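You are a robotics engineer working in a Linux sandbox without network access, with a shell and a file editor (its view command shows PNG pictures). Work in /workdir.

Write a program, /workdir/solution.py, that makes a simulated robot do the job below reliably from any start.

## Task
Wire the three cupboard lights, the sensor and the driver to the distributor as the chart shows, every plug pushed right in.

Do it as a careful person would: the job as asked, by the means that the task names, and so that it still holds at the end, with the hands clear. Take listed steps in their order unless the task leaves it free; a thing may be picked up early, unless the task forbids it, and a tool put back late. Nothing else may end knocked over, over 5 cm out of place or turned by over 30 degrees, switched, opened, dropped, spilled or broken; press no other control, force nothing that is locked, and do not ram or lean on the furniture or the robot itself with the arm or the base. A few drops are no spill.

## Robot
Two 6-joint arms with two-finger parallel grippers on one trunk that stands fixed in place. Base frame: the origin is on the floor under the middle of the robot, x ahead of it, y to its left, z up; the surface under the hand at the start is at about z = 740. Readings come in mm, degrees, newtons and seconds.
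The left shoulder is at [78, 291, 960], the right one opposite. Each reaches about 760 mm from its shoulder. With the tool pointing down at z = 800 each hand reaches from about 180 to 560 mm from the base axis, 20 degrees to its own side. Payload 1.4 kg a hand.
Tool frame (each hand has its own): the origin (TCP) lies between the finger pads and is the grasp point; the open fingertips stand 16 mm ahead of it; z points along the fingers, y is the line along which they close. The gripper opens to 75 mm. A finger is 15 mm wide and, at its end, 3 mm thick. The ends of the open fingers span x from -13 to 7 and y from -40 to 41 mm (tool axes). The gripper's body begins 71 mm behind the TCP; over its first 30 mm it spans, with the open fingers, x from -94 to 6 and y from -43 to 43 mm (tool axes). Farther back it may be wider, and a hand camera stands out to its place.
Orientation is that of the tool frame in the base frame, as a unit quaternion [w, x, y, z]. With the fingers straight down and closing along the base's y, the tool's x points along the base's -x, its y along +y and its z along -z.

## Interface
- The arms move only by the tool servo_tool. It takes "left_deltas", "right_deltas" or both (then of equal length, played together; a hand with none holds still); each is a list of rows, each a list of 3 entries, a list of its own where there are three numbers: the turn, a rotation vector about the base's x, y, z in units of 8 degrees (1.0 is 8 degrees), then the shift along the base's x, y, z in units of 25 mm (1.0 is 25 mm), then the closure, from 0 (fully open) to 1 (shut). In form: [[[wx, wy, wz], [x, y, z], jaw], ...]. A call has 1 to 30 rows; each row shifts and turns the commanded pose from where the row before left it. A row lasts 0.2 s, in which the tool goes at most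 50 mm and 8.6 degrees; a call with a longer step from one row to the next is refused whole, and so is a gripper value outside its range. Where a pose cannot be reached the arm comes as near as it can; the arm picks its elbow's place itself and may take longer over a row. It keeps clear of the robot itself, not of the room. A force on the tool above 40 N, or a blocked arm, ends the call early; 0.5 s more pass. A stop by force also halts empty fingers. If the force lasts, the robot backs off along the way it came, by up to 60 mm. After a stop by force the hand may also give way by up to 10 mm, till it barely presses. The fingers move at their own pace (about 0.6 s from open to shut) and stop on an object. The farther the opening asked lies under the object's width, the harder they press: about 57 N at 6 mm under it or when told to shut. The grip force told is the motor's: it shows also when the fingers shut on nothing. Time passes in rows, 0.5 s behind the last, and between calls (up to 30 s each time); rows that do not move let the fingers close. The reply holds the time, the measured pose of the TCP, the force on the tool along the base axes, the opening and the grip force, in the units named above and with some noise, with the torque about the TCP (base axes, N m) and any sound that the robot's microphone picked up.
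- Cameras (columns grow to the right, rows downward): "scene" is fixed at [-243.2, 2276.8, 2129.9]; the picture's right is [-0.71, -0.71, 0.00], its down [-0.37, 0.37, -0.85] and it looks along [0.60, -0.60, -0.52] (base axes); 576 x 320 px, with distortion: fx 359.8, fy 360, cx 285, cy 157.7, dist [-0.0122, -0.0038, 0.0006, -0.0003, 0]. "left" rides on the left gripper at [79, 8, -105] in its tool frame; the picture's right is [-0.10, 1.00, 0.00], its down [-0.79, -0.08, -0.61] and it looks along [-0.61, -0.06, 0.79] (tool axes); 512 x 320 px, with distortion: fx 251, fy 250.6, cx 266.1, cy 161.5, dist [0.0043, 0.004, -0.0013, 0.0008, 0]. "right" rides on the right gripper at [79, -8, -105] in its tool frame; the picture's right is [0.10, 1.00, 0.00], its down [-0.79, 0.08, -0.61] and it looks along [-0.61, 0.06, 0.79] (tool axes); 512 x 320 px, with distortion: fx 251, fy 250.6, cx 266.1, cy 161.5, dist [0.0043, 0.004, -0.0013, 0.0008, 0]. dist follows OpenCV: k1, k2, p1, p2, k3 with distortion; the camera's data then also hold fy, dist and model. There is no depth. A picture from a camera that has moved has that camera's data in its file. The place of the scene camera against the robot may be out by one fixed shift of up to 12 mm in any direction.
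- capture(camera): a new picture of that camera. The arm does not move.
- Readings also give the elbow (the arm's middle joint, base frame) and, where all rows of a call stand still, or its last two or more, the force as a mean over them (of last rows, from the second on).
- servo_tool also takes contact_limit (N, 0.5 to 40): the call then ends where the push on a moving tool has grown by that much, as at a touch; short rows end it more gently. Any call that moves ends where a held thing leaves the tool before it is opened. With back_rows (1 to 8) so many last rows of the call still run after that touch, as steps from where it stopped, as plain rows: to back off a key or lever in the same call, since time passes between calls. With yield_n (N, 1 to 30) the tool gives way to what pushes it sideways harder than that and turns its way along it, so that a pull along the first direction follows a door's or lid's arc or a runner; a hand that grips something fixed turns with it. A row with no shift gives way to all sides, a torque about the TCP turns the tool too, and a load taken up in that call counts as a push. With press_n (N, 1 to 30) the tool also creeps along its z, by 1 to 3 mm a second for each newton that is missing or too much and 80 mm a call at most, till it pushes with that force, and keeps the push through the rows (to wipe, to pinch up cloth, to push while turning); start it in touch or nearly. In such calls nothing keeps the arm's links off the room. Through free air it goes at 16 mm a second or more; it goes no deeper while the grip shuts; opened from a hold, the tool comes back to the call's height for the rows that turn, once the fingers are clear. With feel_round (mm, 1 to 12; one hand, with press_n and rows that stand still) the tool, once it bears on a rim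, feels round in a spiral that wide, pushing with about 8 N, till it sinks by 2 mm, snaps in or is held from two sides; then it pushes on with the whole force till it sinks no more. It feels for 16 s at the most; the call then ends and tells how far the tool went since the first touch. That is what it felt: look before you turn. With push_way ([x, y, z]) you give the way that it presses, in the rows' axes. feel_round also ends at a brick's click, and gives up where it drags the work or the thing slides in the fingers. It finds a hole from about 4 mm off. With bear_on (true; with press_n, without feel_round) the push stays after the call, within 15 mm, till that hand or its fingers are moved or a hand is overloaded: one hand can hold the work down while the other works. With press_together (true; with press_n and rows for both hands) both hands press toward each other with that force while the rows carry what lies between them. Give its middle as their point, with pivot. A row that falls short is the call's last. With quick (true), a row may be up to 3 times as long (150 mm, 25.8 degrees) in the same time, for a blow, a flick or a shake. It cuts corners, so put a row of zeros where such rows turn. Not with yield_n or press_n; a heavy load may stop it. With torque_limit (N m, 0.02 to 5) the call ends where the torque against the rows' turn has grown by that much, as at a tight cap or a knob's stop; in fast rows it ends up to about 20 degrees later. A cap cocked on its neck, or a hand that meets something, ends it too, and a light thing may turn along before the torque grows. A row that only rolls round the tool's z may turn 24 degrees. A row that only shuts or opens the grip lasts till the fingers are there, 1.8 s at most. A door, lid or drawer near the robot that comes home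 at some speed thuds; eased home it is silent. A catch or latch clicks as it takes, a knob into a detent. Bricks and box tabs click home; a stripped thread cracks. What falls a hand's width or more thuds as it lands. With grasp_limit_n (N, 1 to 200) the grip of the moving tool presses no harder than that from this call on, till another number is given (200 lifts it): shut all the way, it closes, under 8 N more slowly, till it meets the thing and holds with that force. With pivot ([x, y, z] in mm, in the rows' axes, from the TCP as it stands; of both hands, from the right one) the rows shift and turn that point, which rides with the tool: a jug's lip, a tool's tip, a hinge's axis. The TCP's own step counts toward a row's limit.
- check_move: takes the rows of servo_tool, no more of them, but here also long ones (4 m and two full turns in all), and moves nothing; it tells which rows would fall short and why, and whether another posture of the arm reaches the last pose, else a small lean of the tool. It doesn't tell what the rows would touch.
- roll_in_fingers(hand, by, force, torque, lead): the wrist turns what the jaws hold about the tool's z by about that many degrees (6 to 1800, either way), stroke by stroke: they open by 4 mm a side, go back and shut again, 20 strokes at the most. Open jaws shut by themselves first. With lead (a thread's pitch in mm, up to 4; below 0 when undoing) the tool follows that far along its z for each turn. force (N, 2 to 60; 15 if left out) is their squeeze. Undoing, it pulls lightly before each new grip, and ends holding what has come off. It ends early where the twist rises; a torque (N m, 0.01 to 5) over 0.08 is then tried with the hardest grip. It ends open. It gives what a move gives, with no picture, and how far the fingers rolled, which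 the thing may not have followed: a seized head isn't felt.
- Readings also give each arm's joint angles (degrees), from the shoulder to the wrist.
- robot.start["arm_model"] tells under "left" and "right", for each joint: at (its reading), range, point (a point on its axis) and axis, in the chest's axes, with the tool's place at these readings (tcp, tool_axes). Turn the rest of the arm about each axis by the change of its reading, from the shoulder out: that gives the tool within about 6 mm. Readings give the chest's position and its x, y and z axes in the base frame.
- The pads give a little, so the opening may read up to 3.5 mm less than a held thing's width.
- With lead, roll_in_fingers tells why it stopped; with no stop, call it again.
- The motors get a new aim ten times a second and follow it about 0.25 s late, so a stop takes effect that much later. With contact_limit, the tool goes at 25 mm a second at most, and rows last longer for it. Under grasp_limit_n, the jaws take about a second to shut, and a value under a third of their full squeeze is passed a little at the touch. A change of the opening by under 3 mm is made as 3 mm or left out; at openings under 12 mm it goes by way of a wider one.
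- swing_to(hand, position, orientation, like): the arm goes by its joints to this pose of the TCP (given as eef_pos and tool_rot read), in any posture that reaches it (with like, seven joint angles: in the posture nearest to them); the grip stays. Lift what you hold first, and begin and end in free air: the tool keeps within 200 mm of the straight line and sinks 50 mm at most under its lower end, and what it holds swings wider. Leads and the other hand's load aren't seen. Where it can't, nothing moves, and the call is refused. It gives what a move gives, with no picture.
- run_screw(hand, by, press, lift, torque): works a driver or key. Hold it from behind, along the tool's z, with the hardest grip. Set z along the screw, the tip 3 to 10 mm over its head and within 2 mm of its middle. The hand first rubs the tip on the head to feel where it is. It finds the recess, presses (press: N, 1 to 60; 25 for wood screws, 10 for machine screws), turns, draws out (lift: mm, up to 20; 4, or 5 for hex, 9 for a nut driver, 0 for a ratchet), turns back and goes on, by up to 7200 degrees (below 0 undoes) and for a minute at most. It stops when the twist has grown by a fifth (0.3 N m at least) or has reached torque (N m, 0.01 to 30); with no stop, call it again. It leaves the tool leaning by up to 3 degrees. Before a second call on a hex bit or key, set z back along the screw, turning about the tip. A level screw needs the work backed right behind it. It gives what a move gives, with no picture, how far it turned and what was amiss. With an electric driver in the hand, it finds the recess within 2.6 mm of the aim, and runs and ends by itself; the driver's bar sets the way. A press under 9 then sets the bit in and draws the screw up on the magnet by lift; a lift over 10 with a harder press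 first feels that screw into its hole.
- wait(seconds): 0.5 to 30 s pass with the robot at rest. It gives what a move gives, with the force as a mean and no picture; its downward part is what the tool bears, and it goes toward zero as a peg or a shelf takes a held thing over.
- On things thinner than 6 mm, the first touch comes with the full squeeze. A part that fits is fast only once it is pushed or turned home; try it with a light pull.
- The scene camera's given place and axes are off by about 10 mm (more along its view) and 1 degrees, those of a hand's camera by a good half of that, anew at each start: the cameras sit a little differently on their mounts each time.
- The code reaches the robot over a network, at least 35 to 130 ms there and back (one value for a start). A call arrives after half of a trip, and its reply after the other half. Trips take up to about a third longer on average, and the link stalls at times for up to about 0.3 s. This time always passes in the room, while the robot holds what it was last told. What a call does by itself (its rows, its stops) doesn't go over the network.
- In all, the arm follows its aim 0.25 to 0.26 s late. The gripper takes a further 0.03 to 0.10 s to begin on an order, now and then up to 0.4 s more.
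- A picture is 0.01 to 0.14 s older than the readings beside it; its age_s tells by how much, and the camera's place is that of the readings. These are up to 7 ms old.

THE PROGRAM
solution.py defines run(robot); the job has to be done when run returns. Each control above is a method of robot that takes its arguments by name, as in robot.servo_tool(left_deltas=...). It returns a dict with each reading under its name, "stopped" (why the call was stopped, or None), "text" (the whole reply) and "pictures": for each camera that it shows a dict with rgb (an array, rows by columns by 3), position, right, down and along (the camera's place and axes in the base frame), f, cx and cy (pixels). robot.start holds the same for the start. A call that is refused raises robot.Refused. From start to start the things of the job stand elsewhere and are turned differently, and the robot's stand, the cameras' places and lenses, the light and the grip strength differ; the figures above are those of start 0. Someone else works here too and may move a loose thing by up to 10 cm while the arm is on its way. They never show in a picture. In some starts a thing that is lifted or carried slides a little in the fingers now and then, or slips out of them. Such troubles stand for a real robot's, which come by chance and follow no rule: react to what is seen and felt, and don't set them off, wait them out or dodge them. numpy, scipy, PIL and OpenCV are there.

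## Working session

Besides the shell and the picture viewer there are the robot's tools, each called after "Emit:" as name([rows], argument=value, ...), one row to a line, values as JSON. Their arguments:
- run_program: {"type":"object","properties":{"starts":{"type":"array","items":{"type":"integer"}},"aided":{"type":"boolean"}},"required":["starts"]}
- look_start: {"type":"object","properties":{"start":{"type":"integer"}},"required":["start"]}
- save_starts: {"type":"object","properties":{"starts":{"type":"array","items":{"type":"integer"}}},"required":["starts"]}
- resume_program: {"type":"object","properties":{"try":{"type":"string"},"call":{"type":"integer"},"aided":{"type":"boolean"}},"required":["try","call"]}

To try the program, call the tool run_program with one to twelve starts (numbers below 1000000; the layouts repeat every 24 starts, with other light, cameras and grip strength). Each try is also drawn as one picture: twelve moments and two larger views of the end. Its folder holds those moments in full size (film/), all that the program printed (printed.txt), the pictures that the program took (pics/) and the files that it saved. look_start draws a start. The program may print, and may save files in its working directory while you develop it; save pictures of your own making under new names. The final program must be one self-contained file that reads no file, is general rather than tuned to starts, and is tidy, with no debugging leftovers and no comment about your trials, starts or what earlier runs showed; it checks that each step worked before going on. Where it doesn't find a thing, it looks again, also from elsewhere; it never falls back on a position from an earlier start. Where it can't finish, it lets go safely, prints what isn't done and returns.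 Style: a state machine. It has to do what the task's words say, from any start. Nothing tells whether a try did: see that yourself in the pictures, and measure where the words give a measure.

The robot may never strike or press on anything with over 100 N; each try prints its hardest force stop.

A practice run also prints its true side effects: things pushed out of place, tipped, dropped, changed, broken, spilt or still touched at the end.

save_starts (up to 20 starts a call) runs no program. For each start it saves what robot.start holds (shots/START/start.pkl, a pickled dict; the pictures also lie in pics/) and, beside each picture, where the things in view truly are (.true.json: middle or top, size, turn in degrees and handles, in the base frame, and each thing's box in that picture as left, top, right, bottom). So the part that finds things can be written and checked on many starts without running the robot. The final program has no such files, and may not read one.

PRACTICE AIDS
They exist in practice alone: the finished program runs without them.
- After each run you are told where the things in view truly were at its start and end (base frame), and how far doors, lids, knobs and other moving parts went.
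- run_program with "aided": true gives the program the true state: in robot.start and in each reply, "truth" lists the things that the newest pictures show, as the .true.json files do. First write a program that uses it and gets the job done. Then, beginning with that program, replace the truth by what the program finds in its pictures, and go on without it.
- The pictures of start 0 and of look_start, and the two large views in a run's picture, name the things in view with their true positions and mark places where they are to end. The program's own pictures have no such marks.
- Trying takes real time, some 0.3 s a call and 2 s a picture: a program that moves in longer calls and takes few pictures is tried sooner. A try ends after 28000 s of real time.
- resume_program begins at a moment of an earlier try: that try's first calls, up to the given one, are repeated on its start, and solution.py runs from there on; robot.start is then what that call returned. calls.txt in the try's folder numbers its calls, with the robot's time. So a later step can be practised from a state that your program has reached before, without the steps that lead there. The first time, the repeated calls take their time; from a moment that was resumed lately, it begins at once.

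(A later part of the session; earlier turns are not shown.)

```bash
cd /workdir && cat src/z_job.py
```

```text
# ----------------------------------------------------------------------------------------------------------------
# The job
# ----------------------------------------------------------------------------------------------------------------

# Hand poses for the first look round, as (x, y on the arm's own side, z, heading to that side, tilt).
OVERVIEW = ((300, 330, 960, 0, -5), (330, 150, 980, 0, 10), (370, 220, 950, 0, 28), (380, 20, 950, -20, 22),
            (290, 60, 920, -30, 0))
SOCKETS = (*LAMPS, *TERMINALS.values())
LIFT, CARRY = 24.0, 52.0
FLEX = 0.35  # mm that the hand seems to advance for each newton that it pushes with
# How to try the pin, as (left, up) from the socket and a pitch; one that misses slides down the face.
PROBES = ((0.0, 1.2, 0.0), (0.0, 3.8, 0.0), (0.0, 1.5, 0.0), (2.2, 2.5, 0.0), (-2.2, 2.5, 0.0), (0.0, 1.5, 6.0),
          (0.0, 1.5, -6.0), (0.0, -2.0, 0.0), (0.0, 2.5, 0.0), (0.0, 6.0, 3.0))
# Each push as (N, pitch, yaw): the hand rocks by these angles, and holds less hard, so that a canted pin straightens.
PUSHES = ((4, 0, 0), (7, 0, 0), (10, 3, 0), (13, 4, 0), (16, 5, 0), (16, 4, 2), (19, 4, -2), (22, 5, 0), (25, 3, 0))
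STEADY_PUSH, PUSHING_GRIP, FULL_GRIP = 10.0, 27.0, 200.0  # N; harder pushes come as pulses
PULLS = (0.0, 5.0, 9.0, 13.0)
SEATED = 4.5  # a plug that is seen farther out of its socket than this is pushed again
ASKEW = 18.0  # a plug that is pitched by more than this in the fingers is laid down and taken anew
SURE_PAIRING = 25.0
DETOUR = 5.0  # a direct plan that costs more than this is weighed against laying the plug down first
MOST_SETBACKS, MOST_RESEATS, MOST_STATES = 12, 4, 700


class State(enum.Enum):
    SURVEY = "find the board and calibrate the arms"
    CHART = "read the chart"
    SCAN = "find the loose plugs"
    CHOOSE = "choose the next plug"
    INSPECT = "look closely at the plug"
    DRAW = "draw the plug away from the board"
    TUG = "bring the plug out by its cable"
    PICK = "pick up the plug"
    LAY = "lay the plug down"
    GAUGE = "see how the plug sits in the fingers"
    INSERT = "plug it in"
    VERIFY = "check the sockets"
    RESEAT = "push a plug home again"
    RECOVER = "let go and get clear"
    FINISH = "withdraw"
    DONE = "done"


class Job:
    """The state machine: each state's method does its step, checks it and returns the next state."""

    def __init__(self, robot):
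        self.rig = Rig(robot)
        self.arms = self.rig.arms
        self.views = [View(robot.start["pictures"][arm.hand], arm) for arm in self.arms]
        self.board = self.wiring = self.table = None
        self.step = self.end = self.plan = self.grip = self.held = None
        self.is_due, self.opening = False, OPEN_GAP
        self.setbacks = self.doubts = 0

    def run(self, state=State.SURVEY):
        for count in itertools.count():
            note("==", state.name)  #DBG
            try:
                state = getattr(self, state.name.lower())()
            except Trouble as trouble:
                print(f"Could not {state.value}: {trouble}.")
                note("TROUBLE", state.name, trouble)  #DBG
                self.setbacks += 1
                state = (State.DONE if state is State.FINISH else State.FINISH if self.setbacks > MOST_SETBACKS + 2
                         else State.RECOVER)
            if state is State.DONE:
                return self.report()
            if state in (State.CHOOSE, State.VERIFY) and count > MOST_STATES:
                state = State.FINISH

    def report(self):
        if not self.wiring:
            print("Not done: nothing is wired.")
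            return
        undone = [end.colour for end in self.wiring.ends if end.socket is None or not end.snapped]
        print(f"Not done: these plugs are not right in: {', '.join(undone)}." if undone else "Done: all nine plugs are in.")

    # Looking

    def behold(self, ahead, left, height, swing, tilt, distance, arms=None):
        """A view of a place in the board's frame, by the arm on that side if it can, or None."""
        point = self.board.place(ahead, left, height)
        arms = arms or sorted(self.arms, key=lambda arm: -arm.side * point[1])
        return self.rig.behold(arms, point, self.board.heading + swing, tilt, distance)

    def vary(self, spread):
        """An offset that differs after each setback, so that a second look comes from elsewhere."""
        return spread * math.sin(2.4 * (self.setbacks + self.doubts))

    def look_round(self, arm):
        """Views of the table with open fingers, from which the camera's mount is found."""
        arm.set_gap(FULL_GAP)
        views = []
        for x, y, z, heading, tilt in OVERVIEW:
            self.rig.reach(arm, vec(x + self.vary(20.0), arm.side * (y + self.vary(40.0)), z),
                           tool_axes(arm.side * heading + self.vary(12.0), tilt))
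            views.append(self.rig.look(arm))
        groups = [views] + [list(group) for group in itertools.combinations(views, 2)]
        if arm.eye is arm.told_eye and not any(find_mount(arm, group) for group in groups):
            raise Trouble(f"the {arm.hand} fingertips do not stand out in the pictures")
        return views

    def survey(self):
        views = self.views[:2] + [view for arm in self.arms for view in self.look_round(arm)]
        survey = Survey(self.arms)
        for view in views:
            view.update()
            survey.add(view)
        survey.fit()
        self.board, likeness = Board.find(views)
        note("board", self.board.origin, self.board.heading, likeness)  #DBG
        if likeness < 0.4:
            raise Trouble("the board is not in sight")
        for arm in self.arms[::-1]:
            arm.set_gap(0.0)
            sights = [(-65, left, SOCKET_HEIGHT, 0, 30, 183) for left in (260, 130, 0, -100)]
            sights += [(-120, -50, TABLE, -85, 20, 235), (-100, 80, TABLE, -50, 20, 235), (-95, 285, TABLE, 45, 20, 235),
                       (-120, 380, TABLE, 80, 20, 235), (-190, 300, TABLE, 0, 0, 235), (-150, 80, TABLE, 0, 0, 235)]
            for ahead, left, height, swing, tilt, distance in sights:
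                view = self.behold(ahead, 30.0 + arm.side * left, height, arm.side * swing, tilt, distance, [arm])
                if view:
                    views.append(view)
                    survey.add(view)
        agreeing = survey.fit()
        sighted = self.board.refine(views, SOCKETS)
        note("survey", agreeing, sighted, *[arm.model for arm in self.arms])  #DBG
        if min(agreeing) < 150 or sighted < 8:
            raise Trouble("too few marks and sockets are seen")
        self.views = views
        return State.CHART

    def chart(self):
        readings = []
        for arm in self.arms:
            arm.set_gap(FULL_GAP)
        for left, swing, tilt, distance in ((220, 0, 52, 450), (205, 10, 58, 400), (240, -10, 55, 420), (220, 20, 50, 470)):
            view = self.behold(195.0, left + self.vary(40.0), TABLE + 110.0, swing + self.vary(8.0), tilt, distance)
            reading = view and read_chart(view, self.board, self.views)
            note("chart", reading)  #DBG
            if reading and reading in readings:
                self.wiring, self.views = Wiring(self.board, reading), []
                return State.SCAN
            readings.append(reading)
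        raise Trouble("no two readings agree")

    def scan(self):
        spots = [(-65, 370), (-180, 370), (-180, 160), (-65, 160), (-65, -50), (-180, -50), (-180, -260), (-65, -260)]
        for arm in self.arms:
            arm.set_gap(0.0)
        views = [self.behold(ahead + self.vary(15.0), left + self.vary(35.0), TABLE, self.vary(15.0), 0.0, 235.0)
                 for ahead, left in (spots[::-1] if self.arms[0] in self.rig.parked else spots)]
        self.table = Scan([view for view in views if view], self.board)
        self.wiring.update(self.table, lambda end: self.way_out(end) == math.inf)
        return State.CHOOSE

    # Deciding

    def choose(self):
        if not self.wiring.loose():
            return State.VERIFY
        steps, margin = self.wiring.steps()
        note("margin", margin, self.wiring.misfit[np.triu_indices(6, 1)].round())  #DBG
        if (margin < SURE_PAIRING or not all(step.end.in_sight for step in steps)) and self.doubts < 2:
            self.doubts += 1
            return State.SCAN
        self.step = next((step for step in steps if self.wiring.is_in_the_way(step, steps[0])), steps[0])
        self.end, self.is_due = self.step.end, self.step is steps[0]
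        self.end.plug = self.end.plug or Plug(self.end.colour, self.board.place(-25.0, self.step.socket, TABLE), self.board.axes)
        self.make_plan()
        return State.TUG if self.plan.grip.hold in TUG_HOLDS else State.INSPECT

    def planner(self, plug):
        end, board = self.end, self.board
        loose = [other.plug for other in self.wiring.loose() if other is not end and other.in_sight]
        seated = [seat(board, other.colour, other.socket) for other in self.wiring.seated() if other is not end]
        return Planner(self.arms, board, self.step, plug, loose, seated)

    def other_end(self):
        """The plug at the other end of the chosen lead, if it is known, and whether it is fixed there."""
        other = self.step.other
        if other is None:
            return seat(self.board, RED, DRIVER, out=-2 * HALF_LENGTH - TAIL), True
        if other.socket is not None:
            return seat(self.board, other.colour, other.socket), True
        return other.plug if other.in_sight else None, False

    def places(self, planner, stow):
        """Where the chosen plug could be laid down, given where the other end of its lead is."""
        (other, taut), arches = self.other_end(), set(itertools.chain(*self.wiring.circuits)) - {self.step.socket}
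        anchor = self.board.place(-45.0, self.step.other_socket, TABLE) if taut else other and other.place(-HALF_LENGTH - TAIL)
        return planner.places(self.table, anchor, taut, arches, stow)

    def make_plan(self, sure=True):
        end, planner = self.end, self.planner(self.end.plug)
        self.plan = cheapest([planner.direct()] if self.is_due and sure else [])
        if self.plan.cost > DETOUR:
            grips = list(planner.grips())
            detour = planner.detour(grips, self.places(planner, stow=end.colour != WHITE and not self.is_due))
            self.plan = detour if detour.cost + 1.0 < self.plan.cost else self.plan
            hardship = cheapest(grips).cost if self.plan else math.inf
            if hardship > END_TO_END.cost:
                pull = cheapest([*planner.drawings(), *planner.tugs(self.table, *self.other_end())])
                self.plan = pull if pull.cost < hardship else self.plan
        if not self.plan:
            raise Trouble(f"no hand can take the {end.colour} plug")
        p, g = self.plan, self.plan.grip  #DBG
        note("plan", end.colour, self.board.local(end.plug.centre)[:2].round(), round(end.plug.heading), "to", self.step.socket, g.arm.hand, "cost", round(p.cost, 1), "z", g.tool[:, 2], "rev" * int(g.tool[1, 1] < 0), "DRAWING" * (g.hold is END_TO_END), "along", round(g.hold.along), "roll", p.lean[1], "goal", p.goal and (self.board.local(p.goal.centre)[:2].round().tolist(), round(p.goal.heading)))  #DBG

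    def look_closely(self):
        """Renews the chosen plug's pose from a near view by the arm that is to handle it, if need be from the sides."""
        end, grip, sightings = self.end, self.plan.grip, []
        grip.arm.set_gap(OPEN_GAP)
        heading = heading_of(grip.pose(end.plug)[1][:, 1]) - 90.0
        for swing, tilt, handicap in ((0.0, 3.0, 0.0), (55.0, 15.0, 2.5), (-55.0, 15.0, 2.5)):
            view = self.rig.behold([grip.arm], end.plug.centre, heading + swing, tilt, 205.0)
            near = [plug for plug in (Scan([view], self.board).plugs(end.colour, end.plug.centre, 45.0) if view else [])
                    if plug.fit > 0.8 * LEAST_FIT[end.colour] and norm(plug.centre - end.plug.centre) < 30.0]
            note("inspect", [((p.centre - end.plug.centre) @ end.plug.axes, round(wrap(p.heading - end.plug.heading), 1), round(float(p.fit), 2), round(float(p.surety), 2)) for p in near])  #DBG
            sightings += [(0.5 * norm(plug.centre - end.plug.centre) - 10.0 * plug.fit + handicap, plug) for plug in near]
            if any(plug.fit > 1.5 * LEAST_FIT[end.colour] for plug in near):
                break
        if not sightings:
            end.failures.append(grip)
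            raise Trouble(f"the {end.colour} plug is not where it was")
        end.see(min(sightings, key=lambda sighting: sighting[0])[1])

    def inspect(self):
        self.look_closely()
        self.make_plan(sure=self.end.plug.surety > 0.6 or self.end.handled > 2)
        hold = self.plan.grip.hold
        return State.PICK if hold in BODY_HOLDS else State.TUG if hold in TUG_HOLDS else State.DRAW

    # Handling

    def close_on(self, gap=0.0):
        """Sets the open fingers about the chosen plug as planned, and closes them to this gap."""
        rig, grip, plug = self.rig, self.plan.grip, self.end.plug
        arm, (tcp, tool) = grip.arm, grip.pose(plug)
        self.end.failures.append(grip)
        self.opening = max(grip.hold.gap, OPEN_GAP)
        arm.set_gap(grip.hold.gap)
        rig.reach(arm, tcp + 19.0 * UP, tool)
        rig.move(arm, (tcp + 13.0 * UP, tool), speed=5.0)
        rig.settle(arm, tcp + 13.0 * UP, tool, (1.8, 1.0, 2.5), plug.axes)
        rig.move(arm, (tcp, tool), speed=3.5)
        note("down", (arm.true_pose()[0] - tcp) @ plug.axes, arm.force)  #DBG
        if arm.true_pose()[0][2] < tcp[2] + 6.0 or arm.force[2] < 3.0:
            rig.settle(arm, tcp, tool, (3.0, 2.0, 0.9), plug.axes, nudges=3)
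        if arm.true_pose()[0][2] > tcp[2] + 3.5:
            raise Trouble("something lies under the fingers")
        rig.grip(arm, gap)
        note("shut", (arm.true_pose()[0] - tcp) @ plug.axes, np.degrees(rotvec_of(arm.true_pose()[1] @ tool.T)), arm.gap, arm.force)  #DBG

    def take_hold(self):
        grip = self.plan.grip
        if not grip.is_holding():
            raise Trouble("the fingers did not close on the plug alone")
        self.grip = self.held = grip.closed(*grip.arm.true_pose(), self.end.plug)

    def draw(self):
        end, arm = self.end, self.plan.grip.arm
        self.close_on(2 * HALF_LENGTH - 4.0)
        at, rot = arm.true_pose()
        self.rig.tow(arm, (at + self.plan.goal.centre - end.plug.centre + 3.0 * UP, rot), speed=5.0)
        note("drawn", arm.gap, arm.force)  #DBG
        if arm.gap < 2 * HALF_LENGTH - 2.5:
            raise Trouble("the fingers did not keep it")
        end.plug.centre = self.plan.goal.centre
        self.let_go(arm)
        return State.CHOOSE

    def tug(self):
        end, arm = self.end, self.plan.grip.arm
        self.close_on()
        if not 0.2 < arm.gap < 9.0:
            raise Trouble("the fingers did not close on the cable")
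        (at, rot), pull = arm.true_pose(), self.plan.goal.centre - end.plug.centre
        self.rig.tow(arm, (at + 0.1 * pull + 6.0 * UP, rot), (at + pull + 10.0 * UP, rot), speed=8.0)
        end.plug.centre, end.failures = end.plug.centre + 0.7 * pull, [self.plan.grip]
        self.let_go(arm)
        return State.SCAN

    def pick(self):
        self.close_on()
        self.take_hold()
        self.lift()
        self.end.failures.clear()
        self.end.handled += 1
        return State.LAY if self.plan.goal else State.GAUGE

    def lift(self):
        """Raises the held plug, drawing it back from under whatever may lie on its nose and away from the board."""
        arm, plug = self.grip.arm, self.grip.below(self.end.plug)
        at, rot = arm.true_pose()
        shift = -18.0 * level(plug.heading)
        shift -= max(0.0, self.board.local(plug.centre + shift)[0] + 35.0) * self.board.axes[:, 0]
        shift *= arm.strain(at + shift + LIFT * UP, rot) < math.inf
        self.rig.tow(arm, (at + 0.2 * shift + 7.0 * UP, rot), (at + shift + LIFT * UP, rot), speed=9.0)
        self.grip.check()

    def put_down(self, grip, goal):
        arm = grip.arm
        tcp, tool = grip.pose(goal)
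        at, rot = arm.true_pose()
        over = tcp + LIFT * UP - 25.0 * level(goal.heading)
        rise = min(norm(over - at) / 4.0, CARRY - LIFT) * UP
        self.rig.tow(arm, (at + rise, rot), (over + rise, tool), (over, tool), speed=15.0)
        grip.check()
        self.rig.move(arm, (tcp + 6.0 * UP, tool), (tcp - 0.5 * UP, tool), speed=6.0)
        self.end.plug = grip.below(self.end.plug)
        self.let_go(arm)

    def let_go(self, arm):
        self.grip = None
        self.rig.grip(arm, max(arm.gap, self.opening))
        at, rot = arm.true_pose()
        if at[2] < CRUISE:
            self.rig.move(arm, (vec(at[:2], CRUISE), rot), speed=14.0)

    def lay(self):
        self.put_down(self.grip, self.plan.goal)
        return State.CHOOSE if self.is_due else State.SCAN

    # Plugging in

    def gauge(self):
        rig, end, grip = self.rig, self.end, self.grip
        toward = math.copysign(1.0, self.step.other_socket - self.step.socket)
        upright = 8.0 - math.degrees(math.atan2(grip.tool[0, 2], -grip.tool[2, 2]))
        poses = [grip.pose(seat(self.board, end.colour, self.step.socket + toward * left, SOCKET_HEIGHT + up, 95.0,
                                (upright + pitch, self.plan.lean[1])))
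                 for pitch in (0.0, 12.0) for left, up in ((35, 20), (10, 10), (-15, 20), (-40, 10))]
        poses = [pose for pose in poses if grip.arm.strain(*pose) < math.inf][:2]
        if not poses:
            raise Trouble("the hand cannot show it to its camera")
        at, rot = grip.arm.true_pose()
        views = []
        for way in ([(at + (CARRY - LIFT) * UP, rot), poses[0]], poses[-1:]):
            rig.tow(grip.arm, *way, speed=15.0)
            grip.check()
            views.append(rig.look(grip.arm))
        pitch, shift = sit_in_hand(views, self.board, grip, end.colour)
        if abs(pitch) > ASKEW and end.handled < 5:
            raise Trouble("it hangs askew in the fingers")
        self.held = grip.tipped(pitch, shift)
        return State.INSERT

    def line_up(self, out, left=0.0, up=0.0):
        """The hand's pose with the held plug so far out of its socket, and so far off the socket's axis."""
        return self.held.pose(seat(self.board, self.end.colour, self.step.socket + left, SOCKET_HEIGHT + up, out, self.plan.lean))

    def insert(self):
        rig, end, arm, pin = self.rig, self.end, self.held.arm, PIN[self.end.colour]
        *probe, pitch = PROBES[end.misses % len(PROBES)]
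        planner = self.planner(end.plug)
        self.plan = next(filter(None, (planner.way_in(self.held, pitch + skew) for skew in (0, -4, 4, -8, 8))), None)
        if not self.plan:
            raise Trouble("it sits askew in the fingers")
        rig.tow(arm, self.line_up(60.0, 26.0 * arm.side, 24.0), self.line_up(32.0, 26.0 * arm.side, 16.0), speed=12.0)
        offset = self.socket_offset(rig.look(arm)) + probe
        rig.move(arm, self.line_up(pin + 18.0, offset[0], 12.0), self.line_up(pin + 10.0, *offset), speed=10.0)
        rig.move(arm, self.line_up(pin + 5.0, *offset), speed=3.0)
        rig.settle(arm, *self.line_up(pin + 5.0, *offset), (1.8, 0.5, 0.5), self.board.axes,
                   self.held.point(HALF_LENGTH + pin), nudges=8)
        self.held.check()
        note("probe", probe, self.plan.lean)  #DBG
        return self.drive_home(offset)

    def drive_home(self, offset):
        """Pushes the plug in and lets go of it if it snaps home or sticks; else draws it back for another try."""
        end = self.end
        if self.push(offset):
            end.snapped, end.reseats = True, 0
        if end.snapped or not self.draw_back():
            end.socket, end.step, self.doubts = self.step.socket, self.step, 0
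            self.let_go(self.held.arm)
            return State.SCAN if end.snapped and self.wiring.loose() else State.VERIFY
        end.socket, end.misses = None, end.misses + 1
        if end.misses % 2 == 0:
            raise Trouble("the plug does not go home")
        return State.GAUGE

    def way_left(self, offset, force=0.0):
        """How far the held plug seems to be from home, as (out, left, up), while the hand pushes with this force."""
        (at, rot), (tcp, tool) = self.held.arm.true_pose(), self.line_up(0.0, *offset)
        tip = self.held.point(HALF_LENGTH + PIN[self.end.colour])
        return (at + rot @ tip - tcp - tool @ tip) @ self.board.axes * [-1, 1, 1] + [FLEX * force, 0, 0]

    def socket_offset(self, view):
        """How far (left, up) the open sockets near the plug's own are seen from where they are reckoned to be."""
        filled = [end.socket for end in self.wiring.ends]
        near = [left for left in SOCKETS if left not in filled and abs(left - self.step.socket) < 100.0]
        sightings = self.board.sightings(view, near, 4.0)
        note("offsets", [(left, (seen - [left, SOCKET_HEIGHT]).round(1)) for left, seen in sightings])  #DBG
        weights = [1.0 / (1.0 + abs(left - self.step.socket) / 30.0) for left, _ in sightings]
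        return sum((weight * (seen - [left, SOCKET_HEIGHT]) for weight, (left, seen) in zip(weights, sightings)),
                   np.zeros(2)) / (0.25 + sum(weights))

    def push(self, offset):
        """Feeds the pin into the socket and pushes ever harder until the plug snaps home. Tells whether it did."""
        rig, arm = self.rig, self.held.arm
        tcp, tool = self.line_up(0.0, *offset)
        tip, ahead = self.held.point(HALF_LENGTH + PIN[self.end.colour]), self.board.axes[:, 0]
        rig.heard, steady, stopped = "", 1.5, None
        rig.squeeze(arm, PUSHING_GRIP)
        rig.move(arm, (tcp, tool), speed=2.0)
        for force, pitch, yaw in PUSHES:
            out, *aside = self.way_left(offset, 0.0 if stopped else steady)
            note("  push", steady, self.way_left(offset, 0.0 if stopped else steady), arm.force, rig.heard)  #DBG
            astray = out < -5.0 or norm(aside) > 6.5 or (out > 14.0 and force > STEADY_PUSH)
            if "snap" in rig.heard or astray or "force" in str(stopped):
                break
            note("  shove", force)  #DBG
            steady, rock = min(force, STEADY_PUSH), turn(self.board.axes @ np.radians([0.0, pitch, yaw]))
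            peak, one_way, other_way = [rig.loaded(arm, spin @ tool, tip, force * ahead) for spin in (np.eye(3), rock, rock.T)]
            pulse = [peak, one_way, peak, other_way, peak] if pitch else []
            stopped = rig.ramp(arm, *pulse, *[rig.loaded(arm, tool, tip, steady * ahead)] * 2)
        rig.ramp(arm, rig.loaded(arm, tool, tip, 0.0 * ahead), pace=4.0)
        rig.squeeze(arm, FULL_GRIP)
        note("  eased", self.way_left(offset), arm.force, arm.gap, rig.heard)  #DBG
        return "snap" in rig.heard

    def draw_back(self):
        """Pulls the held plug back from its socket, harder if it sticks. Tells whether it came."""
        rig, arm, back = self.rig, self.held.arm, -self.board.axes[:, 0]
        (at, rot), tool, tip = arm.true_pose(), self.line_up(0.0)[1], self.held.point(HALF_LENGTH)
        start = at + rot @ tip
        rig.move(arm, (at + 20.0 * back, rot), speed=4.0)
        for force in PULLS:
            if force:
                rig.ramp(arm, *[rig.loaded(arm, tool, tip, force * back)] * 2)
            at, rot = arm.true_pose()
            note("  pull", force, (at + rot @ tip - start) @ self.board.axes, arm.force)  #DBG
            if (at + rot @ tip - start) @ back > 8.0 + FLEX * force:
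                return True
        rig.ramp(arm, rig.loaded(arm, tool, tip, 0.0 * back), pace=4.0)
        return False

    def way_out(self, end):
        """How far a plug is seen to stand out of its socket; if it seems to, the middle one of three looks counts."""
        outs = []
        for swing, tilt in ((0.0, 0.0), (25.0, -8.0), (-25.0, 4.0)):
            view = self.behold(-27.0, end.socket, SOCKET_HEIGHT, swing + self.vary(8.0), tilt, 180.0)
            outs += [sit_in_socket(view, self.board, end.colour, end.socket)] if view else []
            if outs and outs[0] <= SEATED:
                break
        return np.median(outs) if outs else 0.0

    def verify(self):
        for arm in self.arms:
            arm.set_gap(0.0)
        for end in sorted(self.wiring.seated(), key=lambda end: (end.snapped, -end.socket)):
            if end.reseats < (int(not self.wiring.loose()) if end.snapped else MOST_RESEATS):
                out = self.way_out(end)
                if out > SEATED or not end.snapped:
                    end.plug = seat(self.board, end.colour, end.socket, out=min(out, 8.0))
                    self.end, self.step = end, end.step
                    return State.RESEAT
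        return State.SCAN if self.wiring.loose() else State.FINISH

    def reseat(self):
        end = self.end
        end.reseats += 1
        self.plan = cheapest(self.planner(end.plug).entries[BODY_HOLDS[0]])
        if not self.plan:
            raise Trouble("no hand can reach it")
        end.plug.axes = frame(self.board.heading, *self.plan.lean)
        self.close_on()
        if self.plan.grip.arm.gap < 9.0:
            self.wiring.unseat(end)
        self.take_hold()
        return self.drive_home(np.zeros(2))

    # Ending

    def recover(self):
        grip, self.grip = self.grip, None
        if grip and grip.is_holding():
            self.lay_aside(grip)
        for arm in self.arms:
            if arm not in self.rig.parked:
                self.let_go(arm)
        if self.setbacks > MOST_SETBACKS:
            return State.FINISH
        return State.SCAN if self.wiring else State.CHART if len(self.views) > 2 else State.SURVEY

    def lay_aside(self, grip):
        """Draws the held plug back from the board and lays it on a clear spot, unless it lies on the table already."""
        at, rot = grip.arm.true_pose()
        if (at + rot @ grip.point(0.0))[2] > TABLE + 12.0:
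            back = min(LAID + 5.0 - self.board.local(grip.below(self.end.plug).centre)[0], 0.0)
            self.rig.follow(grip.arm, self.rig.path(grip.arm, [(at + back * self.board.axes[:, 0], rot)], 5.0))
            grip.check()
            planner = self.planner(grip.below(self.end.plug))
            self.put_down(grip, planner.detour([Plan(0.0, grip)], self.places(planner, stow=False)).goal or planner.plug)

    def finish(self):
        for arm in self.arms:
            self.rig.park(arm)
        return State.DONE


def run(robot):
    Job(robot).run()
```

```bash
cd /workdir && cat src/j_wiring.py src/d_motion.py && cat dev/dry.py dev/t51.py
```

```text
# ----------------------------------------------------------------------------------------------------------------
# The wiring: which plugs belong to one lead, and which socket each of them is to go to
# ----------------------------------------------------------------------------------------------------------------

LEAST_FIT = {WHITE: 0.8, BLACK: 0.55, RED: 0.95}
# One piece of the work: an end, the socket that it goes to, and the same for its lead's other end (None at the driver).
Step = collections.namedtuple("Step", "end socket other other_socket")


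class End:
    """One end of a lead: its plug as last seen, or the socket that it sits in."""

    def __init__(self, colour):
        self.colour, self.plug, self.socket, self.step = colour, None, None, None
        self.in_sight = self.snapped = False
        self.handled, self.misses, self.reseats, self.failures = 0, 0, 0, []

    def see(self, plug):
        """Takes a new sighting of the plug, weighing its direction against the one that was known."""
        if self.plug and norm(self.plug.centre - plug.centre) < 30.0:
            plug.surety += 0.6 * self.plug.surety * (plug.axes[:, 0] @ self.plug.axes[:, 0])
        self.plug, self.in_sight = plug if plug.surety >= 0 else plug.reversed(), True


def pairings(items):
    """All ways to split the items into pairs."""
    if not items:
        yield []
    for k in range(1, len(items)):
        for rest in pairings(items[1:k] + items[k + 1:]):
            yield [(items[0], items[k])] + rest


class Wiring:
    """What is known of the five leads."""

    def __init__(self, board, chart):
        self.board = board
        self.circuits = sorted(((TERMINALS[chart[lamp]], lamp) for lamp in LAMPS), reverse=True)
        self.ends = [End(colour) for colour in [WHITE] * 6 + [BLACK] * 2 + [RED]]
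        self.misfit = np.full((6, 6), 0.5 * WORST_MISFIT)

    def loose(self, colour=None):
        return [end for end in self.ends if end.socket is None and colour in (None, end.colour)]

    def seated(self):
        return [end for end in self.ends if end.socket is not None]

    def unseat(self, end):
        print(f"A {end.colour} plug has come out of its socket.")
        note("OUT", end.socket)  #DBG
        end.plug, end.socket = Plug(end.colour, self.board.place(-60.0, end.socket, TABLE), np.eye(3)), None
        end.snapped, end.reseats = False, 0

    def may_be_seated(self, plug):
        """Whether what looks like a plug on the table is where a seated one of its colour shows from above."""
        ahead, left = self.board.local(plug.centre)[:2]
        return any(end.colour == plug.colour and ahead > -28.0 and abs(left - end.socket) < 18.0 for end in self.seated())

    def update(self, scan, is_empty):
        """Recognises the loose plugs in a new scan and follows the white cables between them.

        One plug too many on the table may have been pulled out: is_empty looks at the socket that an end was put in.
        """
        for colour in COLOURS:
            found = [plug for plug in scan.plugs(colour) if plug.fit > LEAST_FIT[colour] * (1.0 + self.may_be_seated(plug))]
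            for end in self.seated():
                if end.colour == colour and len(found) > len(self.loose(colour)):
                    if scan.tail(seat(self.board, colour, end.socket)) < 0.0 and is_empty(end):
                        self.unseat(end)
            ends = self.loose(colour)
            note("scan", colour, len(ends), [(self.board.local(p.centre)[:2].round().tolist(), round(p.heading), round(float(p.fit), 1), round(float(p.surety), 1)) for p in found[:len(ends) + 1]])  #DBG
            found = found[:len(ends)]
            moved = [[math.sqrt(norm(end.plug.centre - plug.centre) + 0.5 * min(abs(wrap(end.plug.heading - plug.heading)), 60.0))
                      if end.plug else 9.0 for plug in found] for end in ends]
            for end in ends:
                end.in_sight = False
            for row, column in zip(*optimize.linear_sum_assignment(np.reshape(moved, (len(ends), len(found))))):
                ends[row].see(found[column])
        seen = [k for k, end in enumerate(self.ends[:6]) if end.socket is None and end.in_sight]
        if len(seen) > 1:
            misfits = scan.misfits([self.ends[k].plug for k in seen])
            traced = misfits.min(1) < 0.6 * WORST_MISFIT
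            self.misfit[np.ix_(seen, seen)] += 0.5 * (traced | traced[:, None]) * (misfits - self.misfit[np.ix_(seen, seen)])

    def where(self, end):
        """Where an end is, as (ahead, left)."""
        if end.socket is not None:
            return vec(0.0, end.socket)
        return self.board.local(end.plug.centre)[:2] if end.plug else vec(TABLE_FRONT, 0.0)

    def share_out(self, leads, circuits):
        """Gives each circuit a lead, as a step for each of its ends; empty if the seated ends do not allow it.

        The leads that lie nearer to the board get the earlier circuits, so that none ends under those wired before it.
        """
        options = []
        for order, flips in itertools.product(itertools.permutations(leads), itertools.product((1, -1), repeat=len(leads))):
            shares = [[Step(lead[::flip][k], circuit[k], lead[::flip][1 - k], circuit[1 - k]) for k in (0, 1)]
                      for lead, flip, circuit in zip(order, flips, circuits)]
            if all(step.end.socket in (None, step.socket) for share in shares for step in share):
                options.append((sum(rank * self.where(step.end)[0] + (self.where(step.end)[1] - step.socket) ** 2 / 5000.0
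                                    for rank, share in enumerate(shares) for step in share), shares))
        return min(options, key=lambda option: option[0], default=(math.inf, []))[1]

    def steps(self):
        """The steps that are left, in their order, and by how much the white plugs' pairing beats the next best.

        The lights' terminals go first, from the left, and then the lights, from the right: so no lead has to be
        carried over one that lies on it. The sensor follows, and the driver is last.
        """
        options = []
        for pairs in pairings(list(range(6))):
            shares = self.share_out([[self.ends[k] for k in pair] for pair in pairs], self.circuits)
            if shares:
                options.append((sum(self.misfit[pair] for pair in pairs), shares))
        (cost, lights), (next_cost, _), *_ = sorted(options + [(math.inf, [])], key=lambda option: option[0])
        terminals, lamps = zip(*lights)
        steps = [*terminals, *sorted(lamps, key=lambda step: step.socket),
                 *self.share_out([self.ends[6:8]], [(TERMINALS["S"], SENSOR)])[0],
                 Step(self.ends[8], TERMINALS["IN"], None, DRIVER)]
        return [step for step in steps if step.end.socket is None], next_cost - cost

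    def is_in_the_way(self, step, first):
        """Whether a step's plug would be covered or shut out from its socket by the cable of the first step."""
        ahead, left = self.where(step.end)
        if step.end in (first.end, first.other) or not step.end.in_sight or step.end.handled > 1:
            return False
        if step.end.colour == WHITE:
            return ahead > ARCH and abs(left - first.socket) < 40.0
        enclosed = (step.socket - first.socket) * (step.socket - first.other_socket) < 0
        return enclosed and (left - first.socket) * np.sign(step.socket - first.socket) < 35.0
# ----------------------------------------------------------------------------------------------------------------
# Motion: straight paths, and the joints' friction taken out by feed-forward and by closing the loop
# ----------------------------------------------------------------------------------------------------------------

FRICTION = vec(0.22, 0.65, 0.52, 0.45, 0.36, 0.33)
STICKINESS = vec(0.12, 0.17, 0.28, 0.22, 0.13, 0.15)
STIFFNESS = vec(80.0, 80.0, 80.0, 10.0, 10.0, 10.0)  # N m per radian
MOST_LAG = np.degrees(1.0 / STIFFNESS) + FRICTION  # a nudge leans on what it may touch with 1 N m at the most
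MOST_ROWS, ROW_TURN, ELBOW_TURN = 30, 7.0, 3.0
CRUISE = TABLE + 90.0
SNAG = 14.0  # N
GAZE = vec(-0.39, 0.0, 0.92)  # in the tool frame: where the camera sees past the fingers


class Trouble(Exception):
    """A step did not work out."""


class Rig:
    """Moves the arms and takes their pictures."""

    def __init__(self, robot):
        self.robot = robot
        self.arms = [Arm(robot.start, hand) for hand in HANDS]
        self.parked, self.heard = set(), ""

    @staticmethod
    def rows_between(arm, start, end, shift, angle):
        """How many rows of so long a shift or so wide an angle lead from one posture to another."""
        (a, a_tool), (b, b_tool) = arm.chain.forward(start)[:2], arm.chain.forward(end)[:2]
        return max(norm(b - a) / shift, math.degrees(norm(rotvec_of(b_tool @ a_tool.T))) / angle, 1e-6)

    def play(self, arm, aims, **limits):
        """Commands these motor angles, one to a row. Returns why the rows ended early, if they did."""
        steps = zip(np.vstack([arm.aim, aims]), aims)
        aims = [q for a, b in steps for q in np.linspace(a, b, 2 + int(self.rows_between(arm, a, b, 46.0, 8.2)))[1:]]
        for first in range(0, len(aims), MOST_ROWS):
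            part = np.vstack([arm.aim, aims[first:first + MOST_ROWS]])
            poses = [arm.chain.forward(q)[:2] for q in part]
            rows = [[(np.degrees(rotvec_of(tool @ last_tool.T)) / 8.0).tolist(), ((tcp - last) / 25.0).tolist(), arm.jaw]
                    for (last, last_tool), (tcp, tool) in zip(poses, poses[1:])]
            try:
                reply = self.robot.servo_tool(**{arm.hand + "_deltas": rows}, **limits)
            except self.robot.Refused as refusal:
                raise Trouble(f"a move was refused: {refusal}") from refusal
            arm.aim = part[-1]
            for each in self.arms:
                each.read(reply)
            self.heard += str(reply.get("heard") or "")
            stopped = reply["stopped"] or ("out of reach" if "out of reach" in reply["text"] else None)
            if stopped and "the measured one" in stopped:
                arm.aim = arm.q.copy()
            elif stopped:
                line = np.vstack([np.linspace(a, b, 20) for a, b in zip(part, part[1:])])
                arm.aim = line[norm(line - arm.q, 1).argmin()]
            if stopped:
                return stopped
        return None

    def path(self, arm, poses, speed):
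        """Motor angles, a row apart, that lead on straight lines by way of these poses of the tool to the last one."""
        knots, rows = [arm.q], [0.0]
        for number, (tcp, tool) in enumerate(poses, 1):
            start, (goal, miss) = knots[-1], arm.solve(tcp, tool)
            if miss > (3.0 if number == len(poses) else 30.0):
                raise Trouble(f"the {arm.hand} hand cannot reach {np.round(tcp).tolist()}")
            origin = arm.true_pose(start)[0]
            for part in np.linspace(0, 1, 2 + int(norm(tcp - origin) / 25 + np.abs(goal - start).max() / 12))[1:]:
                q = start + part * (goal - start)
                at, rot = origin + part * (tcp - origin), arm.true_pose(q)[1]
                straight, miss = arm.solve(at, rot, q)
                if part < 1.0 and arm.evasion(straight).any():
                    straight, miss = arm.solve(at + arm.evasion(straight), rot, q)
                knots.append(straight if miss < 1.0 else q)
                stretch = abs(min(knots[-1][2], SLOW_ELBOW) - min(knots[-2][2], SLOW_ELBOW))
                rows.append(rows[-1] + max(self.rows_between(arm, *knots[-2:], speed, ROW_TURN), stretch / ELBOW_TURN))
        pace = np.cumsum([0.5] + [1.0] * math.ceil(rows[-1] - 1.3) + [0.55, 0.25])
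        return np.transpose([np.interp(pace / pace[-1] * rows[-1], rows, joint) for joint in np.transpose(knots)])

    def follow(self, arm, path, **limits):
        """Plays a path with each joint's aim ahead of it by that joint's friction."""
        way, aims = np.clip((arm.aim - arm.q) / FRICTION, -1, 1), []
        for before, q in zip(np.vstack([arm.q, path]), path):
            way = np.clip(way + (q - before) / 0.06, -1, 1)
            aims.append(q + FRICTION * way)
        stopped = self.play(arm, aims, **limits)
        if not stopped:
            drift = arm.aim - arm.q - FRICTION * way
            arm.aim = arm.aim - drift * (0.2 if np.abs(drift).max() < 1.2 else 1.0)
        return stopped

    def move(self, arm, *poses, speed=38.0):
        """Goes through these poses of the tool, in free air."""
        stopped = self.follow(arm, self.path(arm, poses, speed))
        if stopped:
            raise Trouble(f"the {arm.hand} arm was stopped: {stopped}")

    def tow(self, arm, *poses, speed):
        """Goes through these poses among the leads, and back the way it came if one of them holds the hand."""
        path, done, halts = self.path(arm, poses, speed), 0, 0
        places = np.array([arm.true_pose(q)[0] for q in path])
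        while self.follow(arm, path[done:], contact_limit=SNAG):
            reached = (norm(places - arm.true_pose()[0], 1) + 0.3 * norm(path - arm.q, 1)).argmin()
            done, halts = reached, halts + 1 if reached <= done + 1 else 1
            note("   halt", done, len(path), arm.force)  #DBG
            if halts > 1:
                self.follow(arm, path[done::-1], contact_limit=SNAG)
                raise Trouble(f"a lead holds the {arm.hand} hand back")

    def settle(self, arm, tcp, tool, tolerance, axes, tip=FINGERTIP, nudges=10):
        """Nudges the joints that promise most until a point of the tool is in place, along the given axes."""
        scale = np.diag(1.0 / vec(tolerance)) @ axes.T
        for attempt in range(nudges + 1):
            at, rot = arm.true_pose()
            points, joints = arm.chain.forward(arm.q)[2:]
            error = vec(scale @ (tcp + tool @ tip - at - rot @ tip), np.degrees(rotvec_of(tool @ rot.T)) / 2.5)
            note("   settle", attempt, error.round(1))  #DBG
            if norm(error) < 1.0 + 0.06 * attempt or attempt == nudges:
                return norm(error) < 2.0
            effect = np.vstack([scale @ np.radians(np.cross(joints, at + rot @ tip - points)).T, joints.T / 2.5])
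            plans = []
            for used in itertools.product((0.0, 1.0), repeat=6):
                part = effect * used
                step = np.linalg.solve(part.T @ part + 0.05 * np.eye(6), part.T @ error)
                plans.append((3.0 * norm(error - part @ step) ** 2 + norm(part * STICKINESS) ** 2, step))
            step = min(plans[1:], key=lambda plan: plan[0])[1]
            way, lag = np.sign(step) * (np.abs(step) > 0.01), arm.aim - arm.q
            lag = np.where(way, way * np.maximum(0.8 * FRICTION, way * lag), np.clip(lag, -FRICTION / 2, FRICTION / 2))
            aim = arm.q + step + np.clip(lag, -MOST_LAG, MOST_LAG)
            if self.play(arm, np.linspace(arm.aim, aim, 3 + int(np.abs(step).max()))[1:]):
                return False

    def loaded(self, arm, tool, tip, force):
        """The motor angles that hold a point of the tool where it is, in these axes and against this force."""
        at, rot = arm.true_pose()
        q = arm.solve(at + (rot - tool) @ tip, tool, arm.q)[0]
        at, rot, points, axes = arm.chain.forward(q)
        return q + np.degrees(np.cross(axes, (at + rot @ tip - points) / 1000.0) @ force / STIFFNESS)

    def ramp(self, arm, *aims, pace=2.5):
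        """Leads the motors' aims evenly through these angles, by so many degrees a row at the most."""
        rows = [arm.aim]
        for aim in aims:
            rows += list(np.linspace(rows[-1], aim, 2 + int(np.abs(aim - rows[-1]).max() / pace))[1:])
        return self.play(arm, rows[1:])

    def grip(self, arm, gap):
        """Opens or shuts the fingers where they are."""
        arm.set_gap(gap)
        self.play(arm, [arm.aim] * 3)

    def squeeze(self, arm, force):
        self.play(arm, [arm.aim] * 2, grasp_limit_n=force)

    def travel(self, arm, tcp, tool):
        """Goes to a pose by way of the cruising height."""
        at, rot = arm.true_pose()
        over = vec(tcp[:2], max(tcp[2], CRUISE))
        way = [(vec(at[:2], CRUISE), rot)] if at[2] < CRUISE - 10.0 else []
        self.parked.discard(arm)
        self.move(arm, *way, (over, tool))
        if tcp[2] < CRUISE:
            self.move(arm, (tcp, tool), speed=20.0)

    def park(self, arm):
        if arm not in self.parked:
            self.travel(arm, vec(230.0, 430.0 * arm.side, 1000.0), tool_axes(30.0 * arm.side))
            self.parked.add(arm)

    def reach(self, arm, tcp, tool):
        """Goes to a pose after the other arm has made room."""
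        self.park(self.arms[1 - self.arms.index(arm)])
        self.travel(arm, tcp, tool)

    def look(self, arm):
        picture = self.robot.capture(camera=arm.hand)["pictures"][arm.hand]
        arm.read_picture(picture)
        return View(picture, arm)

    def behold(self, arms, point, heading, tilt, distance):
        """A view of a point from as near to this direction as one of the arms gets, or None."""
        options = []
        for swing, lean, (rank, arm) in itertools.product((0, -20, 20, -45, 45), (0, 12, -10, 25, 40), enumerate(arms)):
            tool = tool_axes(heading + swing, tilt + lean)
            tcp = point - tool @ (arm.eye + distance * GAZE)
            options.append((math.hypot(swing, lean) / 20.0 + 0.4 * rank, arm, tcp, tool))
        best, least = None, math.inf
        for cost, arm, tcp, tool in sorted(options, key=lambda option: option[0]):
            if cost < least and tcp[2] > BOX_TOP + 25.0:
                cost += max(arm.strain(tcp, tool) - 1.0, 0.0)
                best, least = ((arm, tcp, tool), cost) if cost < least else (best, least)
        if best:
            self.reach(*best)
        return best and self.look(best[0])
"""dry.py run n : thaws a snapshot with the current code and runs until the first call"""
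import sys,types; sys.path.insert(0,'/workdir/dev'); import build
m=types.ModuleType('sol'); exec(compile(build.source(),'cur','exec'),m.__dict__)
d='/workdir/runs/'+sys.argv[1]; n=int(sys.argv[2]); rec=m._Rec(None,(d,n)); job,name=m._thaw(rec,d,n,(sys.argv+[None])[3])
try: job.run(m.State[name])
except m._End: pass
print('\n'.join(m._LOG))
"""t51.py colour RUN:N ... : paint mosaics of the scan in the snapshot at N"""
import sys,types; sys.path.insert(0,'/workdir/dev'); import build,cv2,numpy as np
m=types.ModuleType('sol'); exec(compile(build.source(),'cur','exec'),m.__dict__); out=[]
for a in sys.argv[2:]:
    r,n=a.split(':'); d='/workdir/runs/'+r; n=int(n); rec=m._Rec(None,(d,n)); job,name=m._thaw(rec,d,n,'CHOOSE')
    grid,gaps=job.table.gaps(sys.argv[1]); rgb=m.mosaic(job.table.views,grid.points(),lambda v:v.rgb.astype('f4'))[0]
    sl=np.s_[:220,150:600] if sys.argv[1]=='black' else np.s_[:220,480:930]
    out.append(np.hstack([255*(rgb[sl].clip(0)/255)**.7,np.dstack([255*(1-gaps[sl])]*3)]))
out=np.vstack(out).astype('u1'); cv2.imwrite('/workdir/view/a.png',cv2.resize(out,None,fx=1.3,fy=1.3)[:,:,::-1])
```

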